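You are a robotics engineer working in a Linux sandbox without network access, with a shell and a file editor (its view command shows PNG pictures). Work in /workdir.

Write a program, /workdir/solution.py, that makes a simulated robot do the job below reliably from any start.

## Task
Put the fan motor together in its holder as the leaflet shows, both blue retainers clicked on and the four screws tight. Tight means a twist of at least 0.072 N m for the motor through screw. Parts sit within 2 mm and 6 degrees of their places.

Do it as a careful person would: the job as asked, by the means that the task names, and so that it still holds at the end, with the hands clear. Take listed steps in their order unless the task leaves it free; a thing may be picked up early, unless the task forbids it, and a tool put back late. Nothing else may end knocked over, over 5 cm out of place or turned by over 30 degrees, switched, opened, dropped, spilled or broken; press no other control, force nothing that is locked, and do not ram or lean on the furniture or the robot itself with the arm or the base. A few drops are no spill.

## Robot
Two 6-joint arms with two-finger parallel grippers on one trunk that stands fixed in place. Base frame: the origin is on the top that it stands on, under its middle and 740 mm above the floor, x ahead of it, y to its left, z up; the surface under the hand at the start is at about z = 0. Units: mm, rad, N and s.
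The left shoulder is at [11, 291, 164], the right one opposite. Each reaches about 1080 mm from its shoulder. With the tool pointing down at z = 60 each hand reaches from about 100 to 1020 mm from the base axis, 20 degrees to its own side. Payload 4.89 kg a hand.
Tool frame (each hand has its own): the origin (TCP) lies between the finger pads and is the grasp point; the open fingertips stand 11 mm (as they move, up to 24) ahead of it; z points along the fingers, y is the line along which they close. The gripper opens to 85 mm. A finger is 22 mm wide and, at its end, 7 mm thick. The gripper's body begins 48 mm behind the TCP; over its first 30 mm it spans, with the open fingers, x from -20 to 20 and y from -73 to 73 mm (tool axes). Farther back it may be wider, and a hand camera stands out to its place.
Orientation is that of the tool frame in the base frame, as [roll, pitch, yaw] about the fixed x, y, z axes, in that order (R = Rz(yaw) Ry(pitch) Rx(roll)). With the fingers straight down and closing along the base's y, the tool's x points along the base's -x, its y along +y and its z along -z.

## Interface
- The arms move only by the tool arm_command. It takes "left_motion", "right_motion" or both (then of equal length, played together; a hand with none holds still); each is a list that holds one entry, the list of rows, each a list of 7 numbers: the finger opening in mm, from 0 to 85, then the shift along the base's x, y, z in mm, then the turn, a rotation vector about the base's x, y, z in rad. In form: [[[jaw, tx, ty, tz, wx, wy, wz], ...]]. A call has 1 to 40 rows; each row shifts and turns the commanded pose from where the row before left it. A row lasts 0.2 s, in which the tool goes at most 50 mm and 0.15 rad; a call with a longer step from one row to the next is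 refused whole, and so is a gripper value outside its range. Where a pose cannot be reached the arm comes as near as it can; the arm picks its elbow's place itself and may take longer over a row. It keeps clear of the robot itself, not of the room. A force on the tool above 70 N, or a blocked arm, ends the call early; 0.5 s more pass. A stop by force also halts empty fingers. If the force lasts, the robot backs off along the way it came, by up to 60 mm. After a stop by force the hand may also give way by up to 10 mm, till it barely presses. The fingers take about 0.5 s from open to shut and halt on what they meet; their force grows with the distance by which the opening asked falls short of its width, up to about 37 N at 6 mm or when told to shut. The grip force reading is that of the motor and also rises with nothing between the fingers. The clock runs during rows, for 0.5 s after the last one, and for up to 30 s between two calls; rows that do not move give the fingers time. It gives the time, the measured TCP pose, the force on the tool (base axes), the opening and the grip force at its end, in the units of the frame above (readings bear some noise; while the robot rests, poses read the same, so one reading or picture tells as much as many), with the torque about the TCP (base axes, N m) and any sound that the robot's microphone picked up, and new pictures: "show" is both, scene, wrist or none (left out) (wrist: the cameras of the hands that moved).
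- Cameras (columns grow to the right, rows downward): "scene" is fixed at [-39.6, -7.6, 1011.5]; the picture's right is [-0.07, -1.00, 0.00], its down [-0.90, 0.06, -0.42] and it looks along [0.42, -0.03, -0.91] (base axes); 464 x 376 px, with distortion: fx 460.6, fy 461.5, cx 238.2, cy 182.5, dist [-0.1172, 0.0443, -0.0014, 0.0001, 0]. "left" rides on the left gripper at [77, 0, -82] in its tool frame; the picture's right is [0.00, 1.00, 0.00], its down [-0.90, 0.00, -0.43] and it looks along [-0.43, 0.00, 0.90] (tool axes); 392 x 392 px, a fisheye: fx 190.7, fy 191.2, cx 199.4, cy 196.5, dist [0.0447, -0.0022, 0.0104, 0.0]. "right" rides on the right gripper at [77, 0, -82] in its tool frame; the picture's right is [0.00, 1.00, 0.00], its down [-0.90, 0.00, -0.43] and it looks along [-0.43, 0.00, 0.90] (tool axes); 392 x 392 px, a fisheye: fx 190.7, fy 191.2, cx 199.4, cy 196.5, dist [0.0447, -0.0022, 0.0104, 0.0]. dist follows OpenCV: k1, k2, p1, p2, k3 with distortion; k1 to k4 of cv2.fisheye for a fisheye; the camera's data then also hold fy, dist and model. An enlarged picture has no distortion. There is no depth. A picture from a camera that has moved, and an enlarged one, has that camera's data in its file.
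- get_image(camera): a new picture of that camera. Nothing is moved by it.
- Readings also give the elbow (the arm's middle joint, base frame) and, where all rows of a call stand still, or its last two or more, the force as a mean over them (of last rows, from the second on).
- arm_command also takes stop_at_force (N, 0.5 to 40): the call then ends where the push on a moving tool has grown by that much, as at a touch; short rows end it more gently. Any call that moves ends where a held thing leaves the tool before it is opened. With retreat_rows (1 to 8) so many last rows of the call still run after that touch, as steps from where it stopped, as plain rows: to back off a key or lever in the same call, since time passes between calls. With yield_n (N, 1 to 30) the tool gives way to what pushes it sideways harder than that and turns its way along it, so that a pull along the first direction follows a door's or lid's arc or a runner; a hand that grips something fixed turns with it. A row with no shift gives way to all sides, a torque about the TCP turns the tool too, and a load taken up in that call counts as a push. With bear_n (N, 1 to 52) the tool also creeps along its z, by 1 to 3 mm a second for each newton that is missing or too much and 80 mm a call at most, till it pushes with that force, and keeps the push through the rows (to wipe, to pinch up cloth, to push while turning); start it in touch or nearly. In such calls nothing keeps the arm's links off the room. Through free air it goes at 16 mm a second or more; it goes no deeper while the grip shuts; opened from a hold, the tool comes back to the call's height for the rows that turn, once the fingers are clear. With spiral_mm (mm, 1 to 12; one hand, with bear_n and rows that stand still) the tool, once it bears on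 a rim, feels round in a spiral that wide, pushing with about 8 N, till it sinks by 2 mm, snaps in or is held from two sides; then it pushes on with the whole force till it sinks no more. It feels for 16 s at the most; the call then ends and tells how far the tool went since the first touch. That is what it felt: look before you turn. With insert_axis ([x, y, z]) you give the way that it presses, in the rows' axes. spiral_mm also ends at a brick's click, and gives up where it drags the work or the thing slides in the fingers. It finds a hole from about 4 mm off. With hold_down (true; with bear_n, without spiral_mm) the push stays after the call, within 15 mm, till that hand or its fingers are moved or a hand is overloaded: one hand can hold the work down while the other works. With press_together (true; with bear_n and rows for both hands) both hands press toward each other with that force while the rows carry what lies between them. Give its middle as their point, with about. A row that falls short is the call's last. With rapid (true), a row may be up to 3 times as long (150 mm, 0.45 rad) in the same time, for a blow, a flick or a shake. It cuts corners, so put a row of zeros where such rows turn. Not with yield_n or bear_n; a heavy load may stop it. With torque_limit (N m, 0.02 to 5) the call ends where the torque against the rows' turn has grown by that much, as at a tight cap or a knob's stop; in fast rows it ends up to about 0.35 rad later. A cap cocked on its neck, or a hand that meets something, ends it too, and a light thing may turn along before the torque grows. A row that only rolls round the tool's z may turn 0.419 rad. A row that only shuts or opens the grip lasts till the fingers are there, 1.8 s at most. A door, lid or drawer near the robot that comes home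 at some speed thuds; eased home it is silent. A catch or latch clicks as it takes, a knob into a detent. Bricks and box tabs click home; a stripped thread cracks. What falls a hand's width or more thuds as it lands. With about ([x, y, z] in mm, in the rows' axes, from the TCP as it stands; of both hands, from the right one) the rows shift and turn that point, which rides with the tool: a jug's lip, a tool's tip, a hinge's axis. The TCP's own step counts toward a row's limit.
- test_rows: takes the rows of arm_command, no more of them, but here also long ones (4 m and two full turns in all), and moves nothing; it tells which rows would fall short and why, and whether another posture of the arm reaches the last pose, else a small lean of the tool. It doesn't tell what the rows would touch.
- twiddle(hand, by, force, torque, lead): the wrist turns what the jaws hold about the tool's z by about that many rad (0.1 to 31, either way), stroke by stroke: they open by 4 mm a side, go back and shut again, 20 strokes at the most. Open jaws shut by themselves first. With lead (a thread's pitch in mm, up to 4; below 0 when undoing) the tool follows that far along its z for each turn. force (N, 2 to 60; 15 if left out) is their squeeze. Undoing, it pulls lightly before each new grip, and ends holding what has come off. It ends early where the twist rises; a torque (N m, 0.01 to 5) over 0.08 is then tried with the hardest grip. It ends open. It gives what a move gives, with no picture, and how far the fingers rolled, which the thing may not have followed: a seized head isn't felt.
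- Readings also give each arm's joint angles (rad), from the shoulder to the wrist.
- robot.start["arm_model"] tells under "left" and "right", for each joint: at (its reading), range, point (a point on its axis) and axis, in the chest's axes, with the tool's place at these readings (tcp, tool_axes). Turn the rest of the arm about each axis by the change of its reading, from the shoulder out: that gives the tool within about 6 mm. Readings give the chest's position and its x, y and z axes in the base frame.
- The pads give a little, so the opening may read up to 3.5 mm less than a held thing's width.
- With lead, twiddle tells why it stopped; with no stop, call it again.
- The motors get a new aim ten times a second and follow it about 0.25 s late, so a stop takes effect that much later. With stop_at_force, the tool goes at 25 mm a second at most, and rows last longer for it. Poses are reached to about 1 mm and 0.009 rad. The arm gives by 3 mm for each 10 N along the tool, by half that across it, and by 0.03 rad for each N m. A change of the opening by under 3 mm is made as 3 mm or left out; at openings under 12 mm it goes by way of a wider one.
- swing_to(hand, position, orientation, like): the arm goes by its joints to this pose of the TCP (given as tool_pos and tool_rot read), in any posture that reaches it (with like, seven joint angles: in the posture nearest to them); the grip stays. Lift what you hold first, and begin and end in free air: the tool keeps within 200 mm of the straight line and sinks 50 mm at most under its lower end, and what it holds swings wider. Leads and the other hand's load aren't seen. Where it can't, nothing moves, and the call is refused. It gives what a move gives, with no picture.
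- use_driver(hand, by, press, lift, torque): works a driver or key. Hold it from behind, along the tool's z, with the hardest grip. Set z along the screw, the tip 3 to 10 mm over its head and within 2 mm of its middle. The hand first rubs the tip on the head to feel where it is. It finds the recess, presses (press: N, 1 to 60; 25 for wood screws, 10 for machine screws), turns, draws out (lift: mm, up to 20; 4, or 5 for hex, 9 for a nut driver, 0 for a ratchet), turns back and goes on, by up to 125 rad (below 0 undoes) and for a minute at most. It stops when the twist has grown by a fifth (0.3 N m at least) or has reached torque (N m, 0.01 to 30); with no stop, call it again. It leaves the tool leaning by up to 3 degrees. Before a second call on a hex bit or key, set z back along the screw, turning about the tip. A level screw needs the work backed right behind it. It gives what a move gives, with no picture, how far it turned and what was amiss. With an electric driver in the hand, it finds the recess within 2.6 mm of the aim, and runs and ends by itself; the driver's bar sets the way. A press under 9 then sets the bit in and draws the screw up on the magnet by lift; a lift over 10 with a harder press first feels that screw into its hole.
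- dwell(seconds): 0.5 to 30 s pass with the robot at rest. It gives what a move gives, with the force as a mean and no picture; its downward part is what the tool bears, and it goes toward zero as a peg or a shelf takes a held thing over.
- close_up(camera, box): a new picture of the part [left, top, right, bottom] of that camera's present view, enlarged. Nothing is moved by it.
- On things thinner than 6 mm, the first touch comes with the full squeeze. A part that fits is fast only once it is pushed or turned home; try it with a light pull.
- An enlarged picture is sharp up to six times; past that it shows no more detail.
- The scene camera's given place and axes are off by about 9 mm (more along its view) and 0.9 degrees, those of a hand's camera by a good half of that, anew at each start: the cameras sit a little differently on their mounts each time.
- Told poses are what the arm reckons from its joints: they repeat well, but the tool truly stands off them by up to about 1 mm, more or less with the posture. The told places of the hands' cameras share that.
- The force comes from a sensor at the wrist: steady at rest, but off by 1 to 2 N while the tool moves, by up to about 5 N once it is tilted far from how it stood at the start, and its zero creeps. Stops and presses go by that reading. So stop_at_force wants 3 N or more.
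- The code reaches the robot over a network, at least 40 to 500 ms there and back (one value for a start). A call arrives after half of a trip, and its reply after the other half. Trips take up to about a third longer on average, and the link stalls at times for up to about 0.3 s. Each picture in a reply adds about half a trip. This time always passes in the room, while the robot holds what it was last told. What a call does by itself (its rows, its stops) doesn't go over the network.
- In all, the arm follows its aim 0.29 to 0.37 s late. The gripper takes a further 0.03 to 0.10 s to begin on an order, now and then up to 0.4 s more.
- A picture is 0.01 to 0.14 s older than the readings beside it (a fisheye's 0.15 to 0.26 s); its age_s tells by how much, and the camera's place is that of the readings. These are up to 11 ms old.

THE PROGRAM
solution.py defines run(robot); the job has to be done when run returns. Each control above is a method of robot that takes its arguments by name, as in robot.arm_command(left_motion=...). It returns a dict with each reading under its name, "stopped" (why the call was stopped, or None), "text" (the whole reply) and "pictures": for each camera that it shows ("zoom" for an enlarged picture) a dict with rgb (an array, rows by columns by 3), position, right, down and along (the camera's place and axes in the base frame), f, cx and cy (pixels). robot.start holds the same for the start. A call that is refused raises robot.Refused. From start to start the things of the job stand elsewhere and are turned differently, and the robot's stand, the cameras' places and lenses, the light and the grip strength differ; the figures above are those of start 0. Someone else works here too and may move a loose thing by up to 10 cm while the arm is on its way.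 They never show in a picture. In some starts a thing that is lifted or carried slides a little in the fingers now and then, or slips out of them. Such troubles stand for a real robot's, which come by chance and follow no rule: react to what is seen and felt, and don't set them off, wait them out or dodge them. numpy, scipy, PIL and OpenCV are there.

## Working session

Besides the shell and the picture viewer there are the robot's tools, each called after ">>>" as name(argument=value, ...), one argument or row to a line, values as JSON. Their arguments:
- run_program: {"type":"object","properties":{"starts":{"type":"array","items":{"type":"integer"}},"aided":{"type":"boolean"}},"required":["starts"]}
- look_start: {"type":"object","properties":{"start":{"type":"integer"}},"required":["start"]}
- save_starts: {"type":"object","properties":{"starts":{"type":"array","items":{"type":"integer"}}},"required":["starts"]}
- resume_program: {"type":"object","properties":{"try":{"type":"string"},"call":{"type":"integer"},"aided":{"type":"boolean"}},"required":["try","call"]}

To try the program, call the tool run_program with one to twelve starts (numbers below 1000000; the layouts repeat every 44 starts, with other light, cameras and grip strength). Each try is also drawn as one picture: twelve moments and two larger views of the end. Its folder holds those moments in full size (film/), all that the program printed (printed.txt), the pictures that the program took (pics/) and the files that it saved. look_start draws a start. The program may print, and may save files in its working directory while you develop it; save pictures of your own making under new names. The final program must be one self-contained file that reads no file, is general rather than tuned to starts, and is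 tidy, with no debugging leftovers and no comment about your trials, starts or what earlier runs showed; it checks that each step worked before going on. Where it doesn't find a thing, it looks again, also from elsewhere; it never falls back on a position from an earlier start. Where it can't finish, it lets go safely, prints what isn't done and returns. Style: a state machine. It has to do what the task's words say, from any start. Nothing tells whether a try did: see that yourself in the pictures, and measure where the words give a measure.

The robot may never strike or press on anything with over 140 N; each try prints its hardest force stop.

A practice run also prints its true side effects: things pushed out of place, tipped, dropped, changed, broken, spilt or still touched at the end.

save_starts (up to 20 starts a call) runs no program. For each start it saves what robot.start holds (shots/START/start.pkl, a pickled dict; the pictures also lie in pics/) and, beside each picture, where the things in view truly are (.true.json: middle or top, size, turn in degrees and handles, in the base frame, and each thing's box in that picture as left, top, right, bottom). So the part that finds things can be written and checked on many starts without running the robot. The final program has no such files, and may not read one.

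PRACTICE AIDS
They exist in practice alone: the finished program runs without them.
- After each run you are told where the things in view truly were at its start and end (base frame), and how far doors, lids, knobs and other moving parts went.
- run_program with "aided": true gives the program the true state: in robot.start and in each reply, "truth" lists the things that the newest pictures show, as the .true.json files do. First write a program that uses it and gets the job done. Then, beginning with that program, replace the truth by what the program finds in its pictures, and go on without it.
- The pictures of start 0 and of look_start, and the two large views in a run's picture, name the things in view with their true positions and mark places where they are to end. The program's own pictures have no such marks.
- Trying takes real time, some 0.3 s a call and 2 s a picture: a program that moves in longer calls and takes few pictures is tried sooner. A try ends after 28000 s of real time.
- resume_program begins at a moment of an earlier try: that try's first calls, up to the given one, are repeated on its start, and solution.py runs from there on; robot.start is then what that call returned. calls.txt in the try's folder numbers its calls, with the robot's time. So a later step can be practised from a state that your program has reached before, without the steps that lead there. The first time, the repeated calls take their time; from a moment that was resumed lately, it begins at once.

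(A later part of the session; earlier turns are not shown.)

```bash
cd /workdir && cat src/e_bench.py
```

```text
# ---------------------------------------------------------------- the bench

LEANS = np.radians([0, 15, -15, 30, -30, 45, -45])
OFFSETS = (0, 4, -4, 7, -7, 8.3, -8.3)    # of a part from the middle of the pads
AROUND = [radius * np.array([np.cos(a), np.sin(a), 0])
          for radius, n in ((1.1, 6), (2.2, 10)) for a in np.arange(n) * 2 * PI / n]
# Rounds of looking at the table: the hand (1: left, -1: right), its x and y, and its yaw.
ROUNDS = [[(1, 400, 285, 0.0), (-1, 400, -285, 0.0), (-1, 400, 0, 0.0)],
          [(1, 350, 330, 0.6), (1, 350, 60, -0.6), (-1, 350, -330, -0.6), (-1, 350, -60, 0.6)],
          [(1, 440, 240, -1.6), (1, 300, 40, 1.6), (-1, 440, -240, 1.6), (-1, 300, -40, -1.6)],
          [(1, 400, 450, 0.3), (-1, 400, -450, -0.3)]]
TILES = grid([-250, -75, 100], [-95, 95])
CELLS = grid([-50, 50], [-50, 50])


@dataclass(eq=False)
class Grasp:
    """The tool's pose round a thing, and the pose that the thing then has in the tool's frame.
    From a grasp that isn't direct the thing can only be put aside."""
    cost: float
    tool: np.ndarray
    held: np.ndarray
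    direct: bool
    hand: Hand = None

    def __lt__(self, other):
        return self.cost < other.cost


def resting(kind, held):
    """The pose of the likeliest rest in which a thing that is held so can be set down, if any."""
    angle = np.arccos(np.clip(-held[2, 2], -1, 1))
    return next((posed(z * UP, 0, tilt) for tilt, z in kind.rests[:2]
                 if abs(angle - tilt) < 1.1 and (tilt or not kind.head)), None)


def ways_to_take(thing):
    """All grasps that suit the thing as it lies, whatever stands round it."""
    kind, grip, axis = thing.kind, thing.kind.grip, thing.pose[:3, 2]
    first = yaw_of(thing.pose) if thing.upright else np.arctan2(axis[1], axis[0])
    tip, closed = fingertip(grip.width), finger_balls(grip.width)
    rest = PI / 2 if tilt_of(thing.pose) > 2.2 else kind.rests[0][0]    # overturned, it goes by its rim
    costs = {rest + lean: 25 + 10 * abs(lean) for lean in LEANS if not thing.seated}
    costs.update({angle: 2 * n for n, angle in enumerate(grip.angles)})
    for angle, height, offset, lift in itertools.product(costs, grip.heights, OFFSETS, (0, 0.3, 0.6)):
        direct = angle in grip.angles
        depth = grip.depth + (0 if direct else grip.deeper)
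        anchor, side = apply(thing.pose, height * UP), np.outer(np.linspace(grip.beyond, -depth, 20), UP)
        floor = anchor[2] - depth if thing.upright else 0.7
        for yaw in first + np.arange(0, 2 * PI - 0.01, grip.yaw_step):
            ahead, left = np.array([[np.cos(yaw), np.sin(yaw), 0], [-np.sin(yaw), np.cos(yaw), 0]])
            lean = wrap(angle - np.arctan2(axis @ ahead, axis[2]))
            if abs(axis @ left) > 0.13 or abs(lean) > 1.1:
                continue
            tool = tool_pose(anchor, yaw, lean) @ posed([offset, 0, depth - tip])
            tool = shifted(tool, (max(floor - lowest(carried(closed, tool)), 0) + lift * depth) * UP)
            held = posed((anchor - tool[:3, 3]) @ tool[:3, :3] * [1, 0, 1], 0, angle - PI)
            x, _, z = apply(held, side).T
            inside = np.minimum(11 - np.abs(x), tip - z)    # how far the line of touch is within the pads
            bite, spin = np.mean(inside > -0.01), first - yaw if kind.period else 0
            aside, held = abs(held[0, 3]), held @ posed(-height * UP, spin)
            drop = -lowest(carried(closed, resting(kind, held) @ inverse(held))) if grip.deeper else 0
            if bite * (depth + grip.beyond) > 0.35 * grip.depth + grip.beyond and inside.max() > 2 and drop < 3.5:
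                cost = (costs[angle] + 0.8 * aside + 12 * (1 - bite) + 2 * max(drop, 0)
                        + 10 * max(3 - inside.max(), 0) + 8 * abs(wrap(spin, PI / 2))
                        + 1.5 * grip.heights.index(height) + 20 * abs(axis @ left))
                yield Grasp(cost, tool, held, direct)


def ways_to_right(thing):
    """All grasps across the flats of a toppled part from which it can be set down upright or,
    if it is overturned, on its side."""
    grip = thing.kind.grip
    middle, tip, closed = grip.heights[0] * UP, fingertip(grip.width), finger_balls(grip.width)
    rest = PI / 2 if tilt_of(thing.pose) > 1.8 else 0.0
    for spin, lean, offset, depth in itertools.product(
            np.arange(4) * PI / 2, np.radians(range(-60, 46, 15)), OFFSETS, (grip.depth, 12, 7)):
        pose = thing.pose @ posed(0.0, spin)
        tool = tool_pose(apply(pose, middle), yaw_and_lean(pose)[0], lean) @ posed([offset, 0, depth - tip])
        held = inverse(tool) @ pose
        x, _, z = apply(held, middle + np.outer([0.5, -0.5], [0, grip.width, 0])).T
        inside = np.minimum(11 - np.abs(x), tip - z).min()    # how far both flats are within the pads
        last = posed(0.0, 0, rest) @ inverse(held)
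        last_lean = abs(yaw_and_lean(last)[1])
        if abs(pose[2, 1]) < 0.45 and inside > 2 and last_lean < 0.85 and lowest(carried(closed, tool)) > 0.7:
            drop = 0 if rest else max(-lowest(carried(closed, last)), 0)
            yield Grasp(45 - 2 * inside + 10 * (abs(lean) + last_lean) + drop, tool, held, False)


def column(balls, pose):
    """What the balls sweep on their way down to pose."""
    return np.vstack([carried(balls, shifted(pose, z * UP)) for z in (0, 10, 25, 45, 70)])


def alike(pose, other, distance):
    return norm((pose - other)[:3, 3]) < distance and norm((pose - other)[:3, :3]) < 0.1


class Bench:
    """Both hands and all that is known of the table. While one hand works the other is parked."""

    def __init__(self, robot):
        self.hands = {1: Hand(robot, "left"), -1: Hand(robot, "right")}
        self.room = [Thing(POST, posed([-40, 0, 0]))]
        self.room += [Thing(ARM_BASE, posed(at(hand.base, 0))) for hand in self.hands.values()]
        self.things = []     # what stands or lies about
        self.stack = []      # what has been put in its place
        self.ghosts = []     # what wasn't there at a closer look
        self.refused = []    # grasps that could not be made
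        self.tiles = {}      # the pictures of each round
        self.origin = None   # where the held thing was taken from

    def known(self, kind):
        return [thing for thing in self.things if thing.kind.name == kind.name]

    @property
    def obstacles(self):
        return self.things + self.stack

    def ceiling(self, point):
        """The height of what stands near point."""
        plumb = np.linspace(at(point, 0), at(point, 200), 21)
        return max([thing.top for thing in self.obstacles
                    if thing.kind is not LEAFLET and thing.distance(plumb).min() < 45], default=0)

    # -- moving

    def leeway(self, hand, poses, balls):
        """How far the arm keeps from itself, the other arm and the room at the poses, and its links
        from the things. balls fill its gripper."""
        postures = [hand.posture(pose) for pose in poses]
        if None in postures:
            return -np.inf
        ends = [np.vstack([carried(balls, pose), p.lower[-2:]]) for pose, p in zip(poses, postures)]
        links = np.vstack([posture.lower for posture in postures])
        whole = np.vstack([links, *ends])
        return min(*(apart(end, posture.upper) for end, posture in zip(ends, postures)),
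                   apart(whole, self.hands[-hand.outward].parked), gap(whole, self.room),
                   gap(links, self.obstacles) - 10)

    def clear(self, hand, poses, leeway, margin):
        balls = hand.balls()
        swept = np.vstack([carried(balls, pose) for pose in poses])
        return gap(swept, self.obstacles) > margin and self.leeway(hand, poses, balls) >= leeway

    def routes(self, hand, goal):
        """Lists of corners that lead up, across and down to goal, clear of all that is known:
        straight, in a bow away from the robot, or by a place where the wrist has room to turn."""
        start, balls = hand.pose, hand.balls()
        if not self.clear(hand, [goal], 0, 0.5):
            return
        leeway = min(8, *(self.leeway(hand, [pose], balls) - 2 for pose in (start, goal)))
        leeway = max(leeway, -12)
        rises = [next((rise for rise in range(0, 400, 20)
                       if not self.clear(hand, [shifted(pose, (rise + 20) * UP)], leeway, 0)), 400)
                 for pose in (start, goal)]
        for bow in (0, 90, 180, None):
            for level in min(start[2, 3], goal[2, 3]) + 20 * np.arange(12) ** 1.3:
                up, over = (shifted(pose, np.clip(level - pose[2, 3], 0, rise) * UP)
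                            for pose, rise in zip((start, goal), rises))
                a, b = hand.coordinates(up), hand.coordinates(over)
                x, y, _, yaw, lean = (a + b) / 2
                vias = ([tool_pose([340, 100 * hand.outward, level], *v[3:]) for v in (a, b)] if bow is None
                        else [tool_pose([x + bow, y, level], yaw, lean)])
                path = hand.path([up, *vias, over], 20)[1:]
                if min(lowest(carried(balls, pose)) for pose in path) > 45 and self.clear(hand, path, leeway, 14):
                    yield [up, *vias, over, goal]
                    break

    def travel(self, hand, goal, depth=0.0):
        """Takes the hand to goal if it can get there and sink by depth; returns whether it did."""
        for corners in self.routes(hand, goal):
            if goal is not hand.park:
                self.park(self.hands[-hand.outward])
            objection = hand.objection(corners + [shifted(goal, -depth * UP)])
            if not objection:
                hand.move(*corners)
                return True
            if "no clear posture" in objection:
                break
        return False

    def park(self, hand):
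        return alike(hand.pose, hand.park, 10) or self.travel(hand, hand.park)

    def effort(self, hand, tool, balls):
        """The hand's effort at the pose; it grows as the arm's leeway there and above shrinks."""
        leeway = self.leeway(hand, [shifted(tool, z * UP) for z in (0, 40, 80)], balls)
        return hand.effort(tool) + max(30 - leeway, 0) / 3 if leeway > 2 else np.inf

    # -- finding things

    def missing(self, wanted):
        return [kind for kind in dict.fromkeys(wanted) if len(self.known(kind)) < wanted.count(kind)]

    def hidden(self, point, eye, margin=-0.5):
        return gap(balls_at(np.linspace(point, eye, 120), margin), self.obstacles + self.room) < 0

    def credible(self, thing, eye):
        """Whether the thing is no known ghost, and neither inside nor behind another thing.
        On the motor's axis parts do sit round one another."""
        threaded = self.stack and thing.bottom > 33 and norm((thing.middle - self.stack[0].middle)[:2]) < 8
        return (threaded or not self.hidden(thing.middle, eye)) and not any(
            ghost.kind is thing.kind and norm(ghost.middle - thing.middle) < 10 for ghost in self.ghosts)

    def add(self, thing):
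        self.things.append(thing)
        if thing.kind is HOLDER:
            self.room[3:] = [Thing(WALL, thing.pose @ wall) for wall in WALLS]
        if thing.kind in SEATS:
            self.stock(thing)

    def stock(self, stand):
        """Expects a thing in each of the stand's seats."""
        kind, seats = SEATS[stand.kind]
        self.things += [Thing(kind, stand.pose @ seat) for seat in seats]

    def seek(self, kind, point, half, floors):
        """Looks twice, from above all things, for one of the kind near point; None if there is none."""
        x, y = np.clip(point[:2], (280, -330), (450, 330))
        hand, pictures = self.hands[1 if y > 0 else -1], []
        hand.jaw = 0.0
        posts = [tool_pose([x + ahead, y + aside, 275], 0)
                 for ahead, aside in ((0, -50), (0, 50), (0, -130), (0, 130), (90, -50), (90, 50))]
        for post in sorted(posts, key=lambda post: self.hidden(point, (post @ hand.lens_pose)[:3, 3], 8)):
            if len(pictures) < 2 and self.travel(hand, post):
                pictures.append(hand.look(point, kind.span + half + 5))
        return next((thing for thing in locate(pictures, kind, point, half, floors) if thing.score > 0.45
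                     and any(self.credible(thing, picture.eye) for picture in pictures)), None)

    def seek_on(self, fixture, kind):
        """Looks for one of the kind on or against the fixture."""
        floors = np.arange(0, self.ceiling(fixture.middle) + 10, 20)
        return self.seek(kind, at(fixture.middle, floors[-1] / 2), 55, floors)

    def recognise(self, tiles, wanted):
        """Adds what the tiles (picture, centre) show of the wanted things, usual rests first.
        What is doubtful gets a closer look."""
        for usual, kind in itertools.product((True, False), [HOLDER, *FIXTURES, *LOOSE]):
            rests, tries = kind.rests[:kind.usual] if usual else kind.rests[kind.usual:], 3
            if kind not in self.missing(wanted) or not rests:
                continue
            found = [(thing, picture) for picture, centre in tiles for cell in CELLS
                     for thing in spot(picture, kind, centre + cell, 50, rests, 1 + (kind.span < 25))]
            for thing, picture in sorted(found, key=lambda pair: -pair[0].score):
                if tries and thing.score > 0.35 and kind in self.missing(wanted) and self.credible(thing, picture.eye):
                    sure = kind is HOLDER or usual and thing.score > 0.65 and kind is not DRIVER_STAND
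                    if seen := thing if sure else self.seek(kind, thing.middle, 15, [0]):
                        self.add(seen)
                    else:
                        self.ghosts.append(thing)
                        tries -= 1

    def search(self, wanted):
        """Looks over the table, from ever new places, till all wanted things are known."""
        for n, posts in enumerate(ROUNDS):
            if not self.missing(wanted):
                return
            if n not in self.tiles:
                self.tiles[n] = []
                for side, x, y, yaw in posts:
                    hand = self.hands[side]
                    hand.jaw = 0.0
                    if self.travel(hand, tool_pose([x, y, 350], yaw)):
                        self.tiles[n] += [(hand.look(at(c, 0), 150), c) for c in TILES + (x, y)]
            for picture, _ in self.tiles[n]:
                picture.correct()
            self.recognise(self.tiles[n], wanted)
        self.ghosts = []

    def find_leaflet(self):
        """It stands up at the far side, where a camera or a wrist could meet it."""
        for hand, y in itertools.product(self.hands.values(), (0, 100)):
            hand.jaw = 0.0
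            if not self.known(LEAFLET) and self.travel(hand, tool_pose([380, y * hand.outward, 400], 0)):
                picture = hand.look([520, 0, 40], 380)
                found = [thing for cell in grid(range(470, 721, 60), range(-240, 241, 60))
                         for thing in spot(picture, LEAFLET, cell, 30, LEAFLET.rests)]
< truncated lines 281-301 >
        shape = thing.kind.head or thing.kind.shape
        point = apply(thing.pose, shape.middle)
        for swing in (0, 1, -1, 2, 0.5, -0.5):
            if len(pictures) < 2 and self.travel(hand, tool_pose(at(point, height), yaw + swing * PI / 2)):
                pictures.append(hand.look(point, np.linalg.norm(shape.edges[:, :3] - shape.middle, axis=1).max() + 9))
        if len(pictures) < 2:
            raise Trouble(f"the {thing.kind.name} can't be looked at from two sides")
        return pictures

    def examine(self, hand, thing, afresh):
        """Corrects the thing's pose by a close look; forgets the thing if it isn't there."""
        kind = thing.kind
        point = apply(thing.pose, kind.head.middle) if thing.seated else thing.middle
        pictures = [hand.look(point, (3 * kind.radius if thing.seated else kind.span) + 12)]
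        best = measure(pictures, kind, thing.pose, 8, looseness(kind, thing.pose))
        if afresh and not thing.seated and (best.score < 0.7 or not thing.upright):
            back = shifted(hand.pose, -100 * at(hand.pose[:3, 2], 0))    # leaning fingers would hide it
            if any(self.travel(hand, shifted(back, side * back[:3, 1])) for side in (70, -70)):
                pictures.append(hand.look(point, kind.span + 12))
                found = locate(pictures, kind, point, 10, [max(thing.bottom, 0)])
                best = found[0] if found and found[0].score > 0.4 else best
        if best.score < 0.4:
            self.things.remove(thing)
            self.ghosts.append(thing)
            raise Trouble(f"the {kind.name} is no longer where it was seen")
        thing.kind, thing.pose = best.kind, best.pose

    # -- taking and leaving things

    def grasps(self, thing):
        """The grasps that keep clear of the other things, cheapest first."""
        grip = thing.kind.grip
        near = [other for other in self.obstacles if other is not thing and other.distance(thing.middle) < 350]
        opened = gripper_balls(grip.width + grip.spare)
        balls = np.vstack([opened, finger_balls(grip.width)])
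        heap = sorted(ways_to_take(thing) if grip.angles else ways_to_right(thing))
        while heap:
            grasp = heapq.heappop(heap)
            if grasp.hand:
                if not any(other.hand is grasp.hand and alike(other.tool, grasp.tool, 12) for other in self.refused):
                    yield grasp
                continue
            swept = column(opened, grasp.tool)
            if gap(swept, [thing]) < 0.5 or lowest(swept) < -3:
                continue
            room = min(gap(column(balls, grasp.tool), near), 12)
            for hand in self.hands.values():
                effort = self.effort(hand, grasp.tool, balls) if room > 0.5 else np.inf
                if effort < np.inf:
                    cost = grasp.cost + effort + 30 / (1 + room) - 30 / 13
                    heapq.heappush(heap, replace(grasp, cost=cost, hand=hand))

    def choose(self, kind):
        """The thing of the kind that is easiest to take, else a part that lies next to one, else None.
        One that has fallen on the work comes first."""
        wanted = [thing for thing in self.known(kind) if thing.bottom > 25] or self.known(kind)
        neighbours = [thing for thing in self.things
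                      if thing.kind in LOOSE and thing.kind is not kind and not thing.seated
                      and any(thing.distance(other.middle) < kind.span + 40 for other in wanted)]
        for things in (wanted, neighbours):
            costs = [next((grasp.cost for grasp in self.grasps(thing)), np.inf) for thing in things]
            if min(costs, default=np.inf) < np.inf:
                return things[np.argmin(costs)]
        self.refused = []
        return None

    def approach(self, thing):
        """Brings a hand above the best grasp that it can reach, and returns that."""
        grip = thing.kind.grip
        for grasp in self.grasps(thing):
            height = max(thing.top + 25, 60) - lowest(carried(finger_balls(grip.width), grasp.tool))
            grasp.hand.jaw = min(grip.width + grip.spare, 85)
            self.refused.append(grasp)
            if self.travel(grasp.hand, shifted(grasp.tool, height * UP), height):
                return self.refused.pop()
        raise Trouble(f"neither hand can get at the {thing.kind.name}")

    def aim_at(self, thing):
        """Approaches and examines the thing till the hand stands right above its grasp."""
        grasp = self.approach(thing)
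        for afresh in (True, False, False):
            before = grasp
            self.examine(grasp.hand, thing, afresh)
            grasp = self.approach(thing)
            if grasp.hand is before.hand and alike(grasp.tool, before.tool, 5):
                break
        return grasp

    def take(self, thing, grasp):
        hand, kind, grip = grasp.hand, thing.kind, thing.kind.grip
        hover, goal = hand.pose[2, 3], grasp.tool[:3, 3]
        above = goal + (grip.depth + 6) * UP
        self.refused.append(grasp)
        if hand.feel(above - hand.pose[:3, 3], 5, 5):
            raise Trouble(f"the fingers met something above the {kind.name}")
        hand.settle(above, tolerance=0.7)
        low = lowest(carried(finger_balls(grip.width), grasp.tool)) < 1.5    # then they feel for the table
        hand.feel(goal - 2.5 * low * UP - hand.pose[:3, 3], 4, 0.8 if low else 1.5)
        if hand.pose[2, 3] > goal[2] + 2:
            raise Trouble(f"the fingers met something at the {kind.name}")
        self.refused = []
        hand.grip(grip.squeeze if grasp.direct else 0.94 * grip.squeeze)
        if not hand.spans(kind):
            raise Trouble(f"the fingers did not close on the {kind.name}")
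        miss = (goal - hand.pose[:3, 3]) @ grasp.tool[:3, :3]
        hand.load = Thing(kind, shifted(grasp.held, miss * [1, 0, 1]))
        self.tiles, self.origin = {}, grasp.tool @ grasp.held
        try:
            hand.slide((hover - hand.pose[2, 3]) * UP, 10)
            hand.check_load()
        finally:
            if hand.load:
                self.things.remove(thing)

    def draw_near(self, hand, tool):
        """Carries the load low over the table to just short of that pose, so that it can't fall far."""
        way = at((hand.pose - tool)[:2, 3], 0)
        near = shifted(tool, 140 * unit(way))
        sink = lowest(carried(hand.balls(), near)) - max(hand.bottom, 55)
        near = shifted(near, -sink * UP)
        if norm(way) > 170 and sink > 30 and self.clear(hand, hand.path([near, shifted(near, sink * UP)], 20), 8, 14):
            self.travel(hand, near)

    def bring(self, hand, poses, height, exactly=True):
        """Brings the held thing to height above that of the poses which suits the arm best."""
        def tool_for(pose):
            return shifted(pose, (height - pose[2, 3]) * UP) @ inverse(hand.load.pose)

        efforts = [self.effort(hand, pose @ inverse(hand.load.pose), hand.balls()) for pose in poses]
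        for pose in (poses[n] for n in np.argsort(efforts) if efforts[n] < np.inf):
            self.draw_near(hand, tool_for(pose))
            if self.travel(hand, tool_for(pose), height - pose[2, 3]):
                if exactly:
                    hand.check_load()
                    hand.move(tool_for(pose))
                return pose
        raise Trouble(f"the {hand.load.kind.name} can't be brought to its place")

    def lower(self, hand, entry, home):
        """Feels the held thing's foot down from entry to home, trying round about where it sticks."""
        foot, height = hand.load.pose[:3, 3], entry[2] + 2.5
        slack = 5 if hand.load.kind.height > 100 else 1.8
        hand.settle(at(entry, hand.foot[2]), foot, 1.0)
        if hand.feel(at(entry, height + 2) - hand.foot, 5, 4):
            height = hand.foot[2] + 2.5
        offset, centre, deepest, around = np.zeros(3), np.zeros(3), np.inf, iter(())
        while offset is not None:
            share = np.clip((entry[2] - height) / (entry[2] - home[2]), 0, 1)
            hand.settle(at(entry + share * (home - entry), height) + centre + offset, foot)
            hand.feel(home + centre + offset - 1.5 * UP - hand.foot, 5, 1.3)
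            if hand.foot[2] < home[2] + slack:
                return
            if hand.foot[2] < deepest - 2:
                centre, deepest, around = centre + offset, hand.foot[2], iter(AROUND)
            height, offset = hand.foot[2] + 2.5, next(around, None)
            hand.slide(2.5 * UP)
        raise Trouble(f"the {hand.load.kind.name} does not go into its place")

    def let_go(self, hand):
        """Opens the fingers and lifts them clear."""
        thing = Thing(hand.load.kind, hand.pose @ hand.load.pose)
        hand.load = None
        hand.grip(thing.kind.grip.width + thing.kind.grip.spare)
        hand.slide((max(self.ceiling(thing.middle), thing.top, 40) + 20 - hand.tips) * UP)

    def set_down(self, hand):
        """Lowers the held thing till it rests on whatever is under it, and lets go."""
        if not hand.feel(min(15 - hand.bottom, 0) * UP, 5, 4):
            hand.feel(-(hand.tips + 4) * UP, 4, 1.5)
        self.let_go(hand)

    def withdraw(self, hand):
        """Lifts the hand clear of what stands round it; unless it has a load, it first opens."""
        rise = max(self.ceiling(hand.foot if hand.load else hand.pose[:3, 3]), 40) + 20 - hand.bottom
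        if rise > 0:
            if not hand.load:
                hand.grip(hand.opening + 8)
            hand.slide(rise * UP)

    def free_places(self, hand, rest):
        """Poses with room round them in which the held thing can be left, each with the grasp
        that takes it again."""
        kind = hand.load.kind
        spots = grid(range(160, 461, 20), range(-260, 261, 20), [0])
        spots = spots[[min(norm((spot - h.base)[:2]) for h in self.hands.values()) > 290 for spot in spots]]
        lying = [posed(0.0, yaw) @ rest for yaw in np.arange(8) * PI / 4]
        poses = [shifted(pose, at(spot - Thing(kind, pose).middle, 0)) for spot in spots for pose in lying]
        axes = np.array([apply(pose, np.linspace([0, 0, 0], kind.height * UP, 7)) for pose in poses])
        rooms = np.min([thing.distance(axes).min(1) for thing in self.obstacles], 0) - kind.radius
        costs = np.linalg.norm(axes[:, 3] - hand.foot, axis=1) / 50 - np.minimum(rooms, 50)
        usual = tilt_of(rest) < kind.rests[0][0] + 0.1
        opened = gripper_balls(kind.grip.width + kind.grip.spare)
        for pose in (poses[n] for n in np.argsort(costs)[:150] if rooms[n] > 10):
            tool = pose @ inverse(hand.load.pose)
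            if gap(column(opened, tool), self.obstacles) > 8 and self.effort(hand, tool, hand.balls()) < 10:
                grasp = next(self.grasps(Thing(form(kind, tilt_of(pose)), pose)), None)
                if grasp and (grasp.direct or not usual):
                    yield grasp, pose

    def put_aside(self, hand):
        """Lays the held thing on a free spot; one that is held on end goes back into its hole."""
        kind = hand.load.kind
        rest = resting(kind, hand.load.pose)
        if rest is None:
            poses, height = [self.origin], self.ceiling(self.origin[:3, 3]) + 15
        else:
            places = sorted(itertools.islice(self.free_places(hand, rest), 12), key=lambda pair: pair[0])
            poses, height = [pose for _, pose in places[:5]], rest[2, 3] + 55
        pose = self.bring(hand, poses, height, exactly=False)
        self.set_down(hand)
        self.things.append(Thing(form(kind, tilt_of(pose)), pose))

    def empty(self, hand):
        """Shuts the fingers; whatever has stuck between them is left on a free spot."""
        hand.grip(0)
        if hand.opening > 2.5:
            unknown = replace(STATOR, name="stuck thing", grip=Grip(hand.opening, (31,), 14, spare=40))
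            hand.load = Thing(unknown, posed([0, 0, 65], 0, PI))
            self.put_aside(hand)
            self.things.pop()

    def pushes(self, thing):
        """Poses of the shut fingers behind a thing, each with a shift after which it can be taken."""
        balls, body = gripper_balls(0), apply(thing.pose, thing.kind.points)
        flat = thing.pose if thing.upright or thing.kind.head else posed(at(thing.middle, 0))
        limits = {other: min(other.distance(body).min() - 1.5, 3) for other in self.obstacles + self.room}
        for length, heading in itertools.product((30, 60, 100, 140), np.arange(16) * PI / 8):
            ahead, left = turn(heading * UP).T[:2]
            track = np.vstack([body + way * ahead for way in range(10, length + 21, 10)])
            ends = (Thing(thing.kind, shifted(flat, (length + more) * ahead)) for more in (-6, 10))
            if (any(other.distance(track).min() < limit for other, limit in limits.items())
                    or not all(any(self.grasps(end)) for end in ends)):
                continue
            back = ((thing.middle - body) @ ahead).max() + 12
            for height, aside, lean, spin in itertools.product(
                    (max(thing.bottom, 0) + 1.5, thing.top - 4), (0, 5, -5), LEANS, np.arange(4) * PI / 2):
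                fingers = carried(finger_balls(0), tool_pose(0.0, heading + spin, lean))
                tips = fingers[fingers[:, 2] < lowest(fingers) + 3, :3].mean(0)
                place = at(thing.middle - back * ahead + aside * left - tips, height - lowest(fingers))
                tool = tool_pose(place, heading + spin, lean)
                free = next((way for way in range(0, int(back), 2)
                             if gap(carried(balls, shifted(tool, way * ahead)), [thing]) < 0), 0)
                shift = (free + length) * ahead
                swept = np.vstack([column(balls, shifted(tool, k * shift)) for k in np.linspace(0, 1, 6)])
                if (free and lowest(swept) > 0 and gap(column(balls, tool), [thing]) > 1
                        and gap(swept, self.obstacles) > 1):
                    yield tool, shift

    def nudge(self, thing):
        """Pushes a thing that no hand can take out into the open, and looks where it then lies."""
        rise, balls = max(thing.top + 25, 60), gripper_balls(0)
        self.things.remove(thing)
        for tool, shift in self.pushes(thing):
            for hand in self.hands.values():
                hand.jaw = 0.0
                if (max(self.effort(hand, pose, balls) for pose in (tool, shifted(tool, shift))) < np.inf
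                        and self.travel(hand, shifted(tool, rise * UP), rise)):
                    if not hand.feel(-rise * UP, 5, 3):
                        hand.feel(shift, 8, 3)
                    hand.slide(rise * UP)
                    seen = self.seek(thing.kind, thing.middle + shift, 35, [0])
                    self.things += [seen] if seen else []
                    return
        raise Trouble(f"neither hand can get at the {thing.kind.name}")
```

```bash
cd /workdir && cat src/c_things.py
```

```text
# ---------------------------------------------------------------- the things of the job
# A thing's frame has its origin in the middle of its foot and z along its axis.

@dataclass
class Grip:
    """How a part is taken: its width, the heights on its axis at which the pads may begin, how far
    they reach past that, the angles between the fingers and the axis in which it can be fitted,
    the opening asked, the room left between the fingers while they come down, how much farther
    the pads may reach when it is only put aside, how much more of a heavy shaft they must cover,
    how far it gives, and the step between the yaws that suit it."""
    width: float
    heights: tuple
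    depth: float
    angles: tuple = (0.0,)
    squeeze: float = 0.0
    spare: float = 9.0
    deeper: float = 0.0
    beyond: float = 0.0
    give: float = 2.6
    yaw_step: float = PI / 12


@dataclass
class Solid:
    """A box about z or, with no half_y, a tube. With corner there are four, that far out on x and y."""
    half_x: float
    half_y: float
    bottom: float
    top: float
    bore: float = -np.inf
    corner: float = 0.0

    def distance(self, points):
        level, z = np.abs(points[..., :2]) - self.corner, points[..., 2:]
        if self.half_y:
            level = np.abs(level) - (self.half_x, self.half_y)
        else:
            radius = np.linalg.norm(level, axis=-1, keepdims=True)
            level = np.maximum(radius - self.half_x, self.bore - radius)
        out = np.concatenate([level, np.maximum(self.bottom - z, z - self.top)], -1)
        return np.linalg.norm(np.maximum(out, 0), axis=-1) + np.minimum(out.max(-1), 0)

    def points(self):
        x, y = self.half_x + self.corner, (self.half_y or self.half_x) + self.corner
        return grid(np.linspace(-x, x, 3 + int(x / 7)), np.linspace(-y, y, 3 + int(y / 7)),
                    np.linspace(self.bottom, self.top, 2 + int((self.top - self.bottom) / 20)))


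def tube(radius, bottom, top, **options):
    return Solid(radius, 0, bottom, top, **options)


@dataclass(eq=False)
class Kind:
    """A sort of thing. solids: what it fills; period: its symmetry about z (0: round); tint: bounds
    on its redness, yellowness and brightness against the table; rests: the (tilt, height of its
    origin) in which it may lie, so many usual ones first and so many steady ones, which need nothing
    to lean on; head: what shows of it when it stands in a hole. A thing without a grip stays where
    it is."""
    name: str
    shape: Shape
    solids: list
    period: float = 0.0
    tint: tuple = ((-9, -9, -9), (9, 9, 9))
    grip: Grip = None
    rests: tuple = ((0.0, 0.0),)
    usual: int = 1
    steady: int = 1
    head: Shape = None

    def __post_init__(self):
        self.points = np.vstack([solid.points() for solid in self.solids])
        self.radius, self.height = self.points[:, :2].max(), self.points[:, 2].max()
        self.span = np.hypot(self.radius, self.radius if self.period else self.height / 2)


@dataclass(eq=False)
class Thing:
    kind: Kind
    pose: np.ndarray
    score: float = 1.0

    @property
    def middle(self):
        return apply(self.pose, [0, 0, self.kind.height / 2])

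    @property
    def bottom(self):
        return apply(self.pose, self.kind.points)[:, 2].min()

    @property
    def top(self):
        return apply(self.pose, self.kind.points)[:, 2].max()

    @property
    def upright(self):
        return tilt_of(self.pose) < 0.05

    @property
    def seated(self):
        """Whether it is a long thing that stands in a hole."""
        return self.upright and self.kind.head is not None

    def distance(self, points):
        """How far the points are from the thing (below 0 inside)."""
        points = apply(inverse(self.pose), points)
        return np.min([solid.distance(points) for solid in self.kind.solids], 0)


def tilted(radius, height, tilts):
    """The rests, and how many are steady, of a part that may lie at these tilts (degrees)."""
    rests = [(t, radius * np.sin(t) + height * max(-np.cos(t), 0)) for t in np.radians(tilts)]
    return {"rests": rests, "steady": tilts.index(20)}


def ring_kind(name, shape, tint, grip, tilts=(0, 90, 20, 40, 60)):
    radius, height = shape.profile.max(0)
    grip = replace(grip, deeper=grip.heights[0] - grip.depth - 0.5)
    return Kind(name, shape, [tube(radius, 0, height)], 0.0, tint, grip, **tilted(radius, height, tilts))


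def shield(top, *edges, **options):
    """An end shield: the edges of a quarter of it, and its bearing cup, whose rim is at top."""
    cup = [(4.75, top - 14.5), (15, top - 14.5), (15, top - 0.45), (14.55, top), (13.2, top),
           (12.5, top - 0.8), (12.5, top - 5), (5.7, top - 5), (4.75, top - 5.9)]
    slot = rectangle(4, 11, top - 10.9, (23, 0))
    return Shape(fourfold(slot, *edges), profile=cup, hidden=[cup[k] for k in (0, 1, 3, 5, 6)], **options)


def whole_shield(top, inner, outer, pillar, tab):
    """An end shield from any side, by the heights of its cup's rim, of its plate's faces and of
    the ends of its pillars and corner tabs."""
    rim = [(34, 33, outer), (34, 33, tab), (34, 21, tab), (34, 21, inner)]
    rim += [(x, -y, z) for x, y, z in rim[::-1]]
    covers = [Solid(34, 34, *sorted((inner, outer))), Solid(6.5, 6.5, *sorted((inner, pillar)), corner=27.5)]
    return shield(top, *map(line, rim, rim[1:] + rim[:1]), rectangle(4, 11, top - 14.5, (23, 0)),
                  circle(4.75, top - 14.5)[:4], *(circle(radius, pillar, HOLES[0]) for radius in (5.8, 2.6)),
                  skin=np.vstack([circle(17, inner), circle(17, outer)]), covers=covers)


HOLES = 24.5 * np.array([[1, 1], [-1, -1], [-1, 1], [1, -1]])
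WOOD = ((0.15, 0.25, -1.2), (1.1, 1.3, 9))
GREY = ((-0.2, -0.2, -9), (0.3, 0.3, 9))
SLANTS = tuple(np.radians([45, 60, 30]))
ANY_WAY_UP = (0, 90, 180, 20, 40, 60, 160, 135)

HOLDER = Kind(    # a camera that is not yet calibrated sees it too high or too low
    "holder", block(55, 55, 30, circle(5.85, 30, n=32), fourfold(circle(3.6, 30.2, (49, 49)))),
    [Solid(55, 55, 0, 31), Solid(44, 44, 0, 35)], PI / 2, WOOD,
    rests=[(0.0, z) for z in (0, 8, -8, 16, -16, 24, -24)], usual=7)
SCREW_BLOCK = Kind("screw block", block(15, 62, 32), [Solid(15, 62, 0, 32)], PI, WOOD)
ROTOR_STAND = Kind("rotor stand", block(28, 28, 40, circle(4.3, 40)), [Solid(28, 28, 0, 40)], PI / 2, WOOD)
IN_STAND = [(0, 92), (12, 92), (25, 124), (24.9, 226), (0, 226)]    # the orange driver, which hides part of it
DRIVER_STAND = Kind(
    "driver stand", Shape(rectangle(35, 53, 69.5), profile=IN_STAND, hidden=IN_STAND,
                          skin=np.vstack([circle(15, 226.5), circle(25.5, 150)])),
    [Solid(35, 53, 0, 70)], PI, ((0.58, 0.25, -9), (9, 9, 9)))
BATTEN = Kind("batten", block(45, 5.5, 9), [Solid(45, 5.5, 0, 9)], PI, WOOD)
SHEET = [(-5, -210, 110), (-5, -210, 4), (-5, 210, 4), (-5, 210, 110)]
LEAFLET = Kind("leaflet", Shape(*map(line, SHEET, SHEET[1:]), skin=line((-5, -200, 8), (-5, 200, 8))),
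               [Solid(5, 212, 0, 324), Solid(20, 212, 70, 324)], 2 * PI, ((0.06, 0.06, -9), (9, 9, 9)),
               rests=[(np.radians(35), 0.0)])
POST = Kind("camera post", None, [tube(110, 0, 100), tube(40, 0, 1000)])
ARM_BASE = Kind("arm's base", None, [tube(98, 0, 210)])
WALL = Kind("wall", None, [Solid(65, 700, 0, 1000)])
WALLS = [posed([480, 0, 0]), posed([0, 675, 0], PI / 2), posed([0, -675, 0], PI / 2)]    # from the holder

REAR_SHIELD = Kind(
    "rear end shield",
    shield(15, line([34, -16, 4.1], [34, 16, 4.1]), circle(5.9, 29.7, HOLES[0]), circle(2.35, 29.3, HOLES[0])),
    [Solid(34, 34, 0, 4.5), tube(15, 0, 10), tube(15, 0, 15, bore=12.5), tube(6, 0, 34, corner=24.5)],
    PI / 2, GREY, Grip(29, (15,), 8.5), **tilted(34, 34.5, ANY_WAY_UP))
FRONT_SHIELD = Kind(
    "front end shield", shield(35, line([34, -28, 24.1], [34, 28, 24.1]), circle(2.75, 24.1, HOLES[0])),
    [Solid(34, 34, 0, 24.5), tube(15, 0, 30), tube(15, 0, 35, bore=12.5)],
    PI / 2, GREY, Grip(29, (35,), 8.5), **tilted(34, 35, ANY_WAY_UP))
WINDING = [(19.5, 31), (28, 31), (28, 37), (25.5, 41), (22, 41), (19.5, 37)]
STATOR = Kind(
    "stator", Shape(fourfold(line([31, -26, 30.6], [31, 26, 30.6]), circle(2.8, 30.6, HOLES[0])),
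                    profile=WINDING, hidden=WINDING, skin=circle(24, 41.5)),
    [Solid(31, 31, 0, 31), tube(28, 0, 42, bore=19)], PI / 2, ((0.4, 0.2, -9), (9, 9, 9)),
    Grip(62, (31,), 14, spare=12, yaw_step=PI / 2), **tilted(31, 42, (0, 90, 20, 40, 60)))
SHAFT = [(0, 0), (2.7, 0), (4, 1.4), (4, 51.6), (15.8, 51.6), (17, 53.1), (17, 71.7), (15.8, 73.2),
         (4, 73.2), (4, 154.6), (2.7, 156), (0, 156)]
ROTOR = Kind(
    "rotor", Shape(profile=SHAFT, hidden=[SHAFT[k] for k in (1, 3, 4, 7, 8, 10)]),
    [tube(4, 0, 156), tube(17, 51.5, 73.5)], 0.0, GREY,
    Grip(8, (114, 106, 122), 12, SLANTS, spare=16, beyond=12),
    [(PI / 2, 17), (np.radians(98.5), 27.2), (np.radians(77), 4),
     *((tilt, 4 * np.sin(tilt)) for tilt in np.radians([7, 20, 35, 50, 65]))], usual=2, steady=3,
    head=Shape(profile=[(0, 135), (4, 135), *SHAFT[-3:]], hidden=[(4, 135)]))
SCREW_HEAD = [(4.5, 47.7), (4.5, 50.4), (3.3, 52), (0, 52)]
SCREW = Kind(
    "screw", Shape(profile=[(0, 0), (1.5, 0), (2.1, 0.6), (2.1, 47.7), *SCREW_HEAD],
                   hidden=[(1.5, 0), (2.1, 47.7), (4.5, 50.4)]),
    [tube(2.1, 0, 52), tube(4.5, 47.7, 52)], 0.0, GREY, Grip(8.8, (52,), 8, (0.0, *SLANTS)),
    [(np.radians(87.2), 2.1), (0.0, 0.0)], steady=2, head=Shape(profile=[(0, 47.7), *SCREW_HEAD]))
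PATCH = [(-21.1, y, z) for y, z in ((13.2, 124.8), (13.2, 189.5), (-13.2, 189.5), (-13.2, 124.8))]
LABEL = np.vstack([line(a, b, 16) for a, b in zip(PATCH, PATCH[1:] + PATCH[:1])])
CROSS = fourfold(line([1.1, 1.1, 220], [5, 1.1, 220], 5), line([1.1, -1.1, 220], [5, -1.1, 220], 5))
BODY = [(3.1, 86), (12, 92), (21, 118), (20.9, 220), (0, 220)]
DRIVER = Kind(
    "driver", Shape(LABEL, profile=[(0, 0), (0.5, 0), (2.5, 5), (2.5, 19), (3.1, 19), *BODY],
                    hidden=[(2.5, 19), (3.1, 19), *BODY]),
    [tube(3.2, 0, 86), tube(22, 86, 220)], 2 * PI, grip=Grip(42, (220,), 42, spare=18, yaw_step=2 * PI),
    head=Shape(LABEL, CROSS, skin=CROSS))
CAP = [(13, 0), (15, 0), (15, 9.05), (14.55, 9.5), (10.5, 9.5), (10.5, 10.6), (10.1, 11), (8.9, 11),
       (8.5, 10.4), (8.5, 9.5), (5.5, 9.5), (4.75, 8.7), (4.75, 8), (5.3, 7.5), (13, 7.5)]
RETAINER = ring_kind("retainer", Shape(profile=CAP, hidden=[CAP[k] for k in (3, 4, 6, 7, 9, 10)]),
                     ((-9, -9, -9), (0.06, -0.03, 9)), Grip(29.7, (9.5,), 6.5), ANY_WAY_UP)
BUSH = ring_kind("bush", ring(4.25, 7, 12, 0.9, 0.45), ((0.15, 0.3, -1.5), (0.9, 9, 0.3)), Grip(14, (12,), 5.7))
FELT = ring_kind("felt ring", ring(7.4, 12, 10, 0.8, 0.45), ((0.05, 0.25, -0.5), (0.4, 9, 9)),
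                 Grip(23.3, (10,), 3.8, squeeze=22.85, give=4.5))
WASHER = ring_kind("washer", ring(4.3, 8, 4, 0.8, 0.4), ((0.35, -0.2, -9), (9, 0.3, 9)),
                   Grip(16, (4,), 3.5, squeeze=13, spare=7))
SLEEVE = ring_kind("sleeve", ring(4.3, 7, 10, 0.8, 0.4), ((-0.2, -0.2, -9), (0.25, 0.22, -0.15)),
                   Grip(13.8, (10,), 5))

SEATS = {DRIVER_STAND: (DRIVER, [posed([0, 0, 6], -PI / 2)]),
         SCREW_BLOCK: (SCREW, [posed([0, y, 4]) for y in (45, 15, -15, -45)])}
FIXTURES = [DRIVER_STAND, SCREW_BLOCK, ROTOR_STAND, BATTEN]
LOOSE = [STATOR, FRONT_SHIELD, REAR_SHIELD, ROTOR, RETAINER, FELT, WASHER, BUSH, SLEEVE, SCREW]

COILS = [(r, 42 - z) for r, z in WINDING[:1:-1]] + WINDING[2:]
WHOLE_STATOR = Shape(
    fourfold(*(np.vstack([line([31, -28, z], [31, 28, z]), circle(2.8, z, HOLES[0])]) for z in (11.2, 30.8)),
             line([30.7, 30.7, 12], [30.7, 30.7, 30])),
    *(circle(27.5, z) for z in (10.5, 31.5)), profile=COILS, hidden=COILS,
    skin=np.vstack([circle(26, z) for z in (1.5, 40.5)] + [circle(28, z) for z in (6, 36)]), covers=[Solid(31, 31, 11.2, 30.8)])
# A square part that isn't upright shows other edges, and is taken across its flats to be righted.
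FORMS = {kind.name: (kind, replace(kind, shape=shape, grip=Grip(width, (height,), 18, (), spare=14, give=10)))
         for kind, shape, width, height in ((REAR_SHIELD, whole_shield(15, 4.1, 0.5, 29.7, 34.5), 70, 2.3),
                                            (FRONT_SHIELD, whole_shield(35, 20.5, 24.1, 5, 0), 70, 22.3),
                                            (STATOR, WHOLE_STATOR, 65, 21))}


def form(kind, tilt):
    return FORMS.get(kind.name, (kind, kind))[int(tilt > 0.05)]


def askew(kind, tilt):
    """Whether it is a square part that lies on none of its faces."""
    return kind.grip and kind.period and abs(np.sin(2 * tilt)) > 0.1


def resting_poses(kind, rests, scale):
    """The ways the kind may lie, each with its middle over the origin."""
    poses = []
    for tilt, z in rests:
        sweep = kind.span * (1 if kind.period else np.sin(tilt))
        step = 3.2 * scale / max(sweep, 6.4 * scale)
        period = (2 * PI if np.sin(tilt) > 0.01 else kind.period) if kind.grip else 0
        spins = np.arange(0, kind.period - step / 2, step) if askew(kind, tilt) else [0.0]
        for yaw, spin in itertools.product(np.arange(0, period or step, step), spins):
            pose = posed([0, 0, z], yaw, tilt) @ posed(0.0, spin)
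            poses.append(shifted(pose, -at(Thing(kind, pose).middle, 0)))
    return poses


def looseness(kind, pose):
    """How far a thing that lies about like pose may be off it: along x, y, z, then about them."""
    if not kind.grip:
        return 3, 3, 0, 0, 0, 0.01
    if tilt_of(pose) < 0.01:
        return 3, 3, 0, 0, 0, 0.1 * bool(kind.period)
    return (3, 3, 3, 0.15, 0.15, 0.15) if askew(kind, tilt_of(pose)) else (3, 3, 0.3, 0.02, 0.02, 0.1)


def spot(picture, kind, centre, half, rests, count=1):
    """The likeliest things of the kind whose middle is within half of centre."""
    kind = form(kind, rests[0][0])
    coarsest = 2.4 if kind.grip and not kind.grip.angles else min(kind.span / 24, 1.8)
    scale = max(coarsest, min(picture.pixel_size(at(centre, 0)), 0.8))
    poses = [shifted(pose, at(centre, 0)) for pose in resting_poses(kind, rests, scale)]
    things = []
    for score, pose in search(picture, kind.shape, poses, half + scale, scale, count):
        if score > 0.25:
            reach = 2 * scale
            if kind is ROTOR:    # the shine on its shaft misleads a fit that begins far off
                middle = posed(Thing(kind, pose).middle)
                swung = [nudged(pose, [0, 0, 0, 0, 0, yaw], middle) for yaw in np.linspace(-0.05, 0.05, 9)]
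                (score, pose), reach = search(picture, kind.shape, swung, 6, 0.7)[0], 1.2
            pose, share = fit([picture], kind.shape, pose, looseness(kind, pose), reach)
            tint = picture.tint(kind.shape, pose)
            if ((tint > kind.tint[0]) & (tint < kind.tint[1])).all():
                things.append(Thing(kind, pose, (score + share) / 2))
    return things


def right_way_round(pictures, pose):
    """The rotor looks much the same end for end about its core, but for the end of its long shaft."""
    return max((pose, pose @ posed([0, 0, 124.8], 0, PI)),
               key=lambda pose: max(rate(p, ROTOR.head, pose, np.eye(4)[None], 2)[0] for p in pictures))


def on_table(thing):
    """The steady pose on the bare table that the thing's pose is close to; None if there is none."""
    kind, axis = thing.kind, thing.pose[:3, 2]
    yaw = yaw_of(thing.pose) if kind.period and abs(axis[2]) > 0.5 else np.arctan2(axis[1], axis[0])
    for tilt, z in kind.rests[:kind.steady]:
        flat = Thing(kind, posed(z * UP, yaw, tilt))
        miss = thing.middle - flat.middle
        if abs(tilt_of(thing.pose) - tilt) < 0.11 and (miss[2] < 3.5 or not kind.grip):
            return shifted(flat.pose, at(miss, 0))
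    return None


def locate(pictures, kind, centre, half, floors):
    """The things of the kind that two pictures show within half of centre, lying in any way on or
    near one of the floors; the likeliest first."""
    things = []
    for (picture, other), (tilt, z), floor in itertools.product(
            itertools.permutations(pictures, 2), kind.rests, floors):
        for thing in spot(picture, kind, centre, half, [(tilt, z + floor)]):
            if kind is ROTOR:
                thing.pose = right_way_round(pictures, thing.pose)
            ray, shape = unit(picture.eye - thing.middle), thing.kind.shape
            moves = np.array([posed(ray * step) for step in np.arange(-12, 12.1, 0.75)])
            rates = rate(other, shape, thing.pose, moves, min(kind.span / 24, 2))
            spread = (3, 3, 3, 0.15, 0.15, 0.15) if tilt and kind.grip else (3, 3, 3, 0, 0, 0.1 * bool(kind.period))
            pose, share = fit(pictures, shape, moves[rates.argmax()] @ thing.pose, spread, 2.0)
            if (flat := on_table(Thing(kind, pose))) is not None:
                pose, share = fit(pictures, shape, flat, looseness(kind, flat))
            if apply(pose, shape.edges[:, :3])[:, 2].min() > -4:
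                things.append(Thing(form(kind, tilt_of(pose)), pose, (thing.score + rates.max() + share) / 3))
    return sorted(things, key=lambda thing: -thing.score - 0.05 * thing.upright)


def measure(pictures, kind, pose, half, spread):
    """The thing that stands within half of pose, turned about the same way."""
    shape = kind.head if kind.head and tilt_of(pose) < 0.05 else kind.shape
    scale = max(min(kind.radius / 20, 1.0), pictures[0].pixel_size(apply(pose, shape.middle)))
    score, pose = search(pictures[0], shape, [pose], half, scale)[0]
    pose, share = fit(pictures, shape, pose, spread, 3 * scale)
    return Thing(kind, pose, (score + share) / 2)


def follow(picture, held):
    """The held thing as the picture shows it: where it was, or slid along the pads."""
    kind, tool = held.kind, picture.tool
    pads = tool @ posed([0, 0, fingertip(picture.opening) - kind.grip.depth / 2])
    spread = 1.5, 0.5, 0.2, 0.01, 0.02 * (kind.height > 45), 0.03 * bool(kind.period)
    pose, share = fit([picture], kind.shape, held.pose, spread, 2.0, pads)
    slides = grid(np.arange(-9, 9.1, 0.3), [0], np.arange(-6, 9.1, 0.3) if kind.span > 30 else [0])
    moves, far = np.array([posed(tool[:3, :3] @ slide) for slide in slides]), np.abs(slides).max(1) > 1.3
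    shape = kind.head if kind in (SCREW, DRIVER) else kind.shape
    rates, start = max(((rate(picture, shape, start, moves, 0.25), start) for start in (pose, held.pose)),
                       key=lambda pair: pair[0].max())
    if rates[far].max() > rates[~far].max() + 0.1:
        pose, share = fit([picture], kind.shape, moves[rates.argmax()] @ start, spread, 1.0, pads)
    return Thing(kind, pose, share)
```

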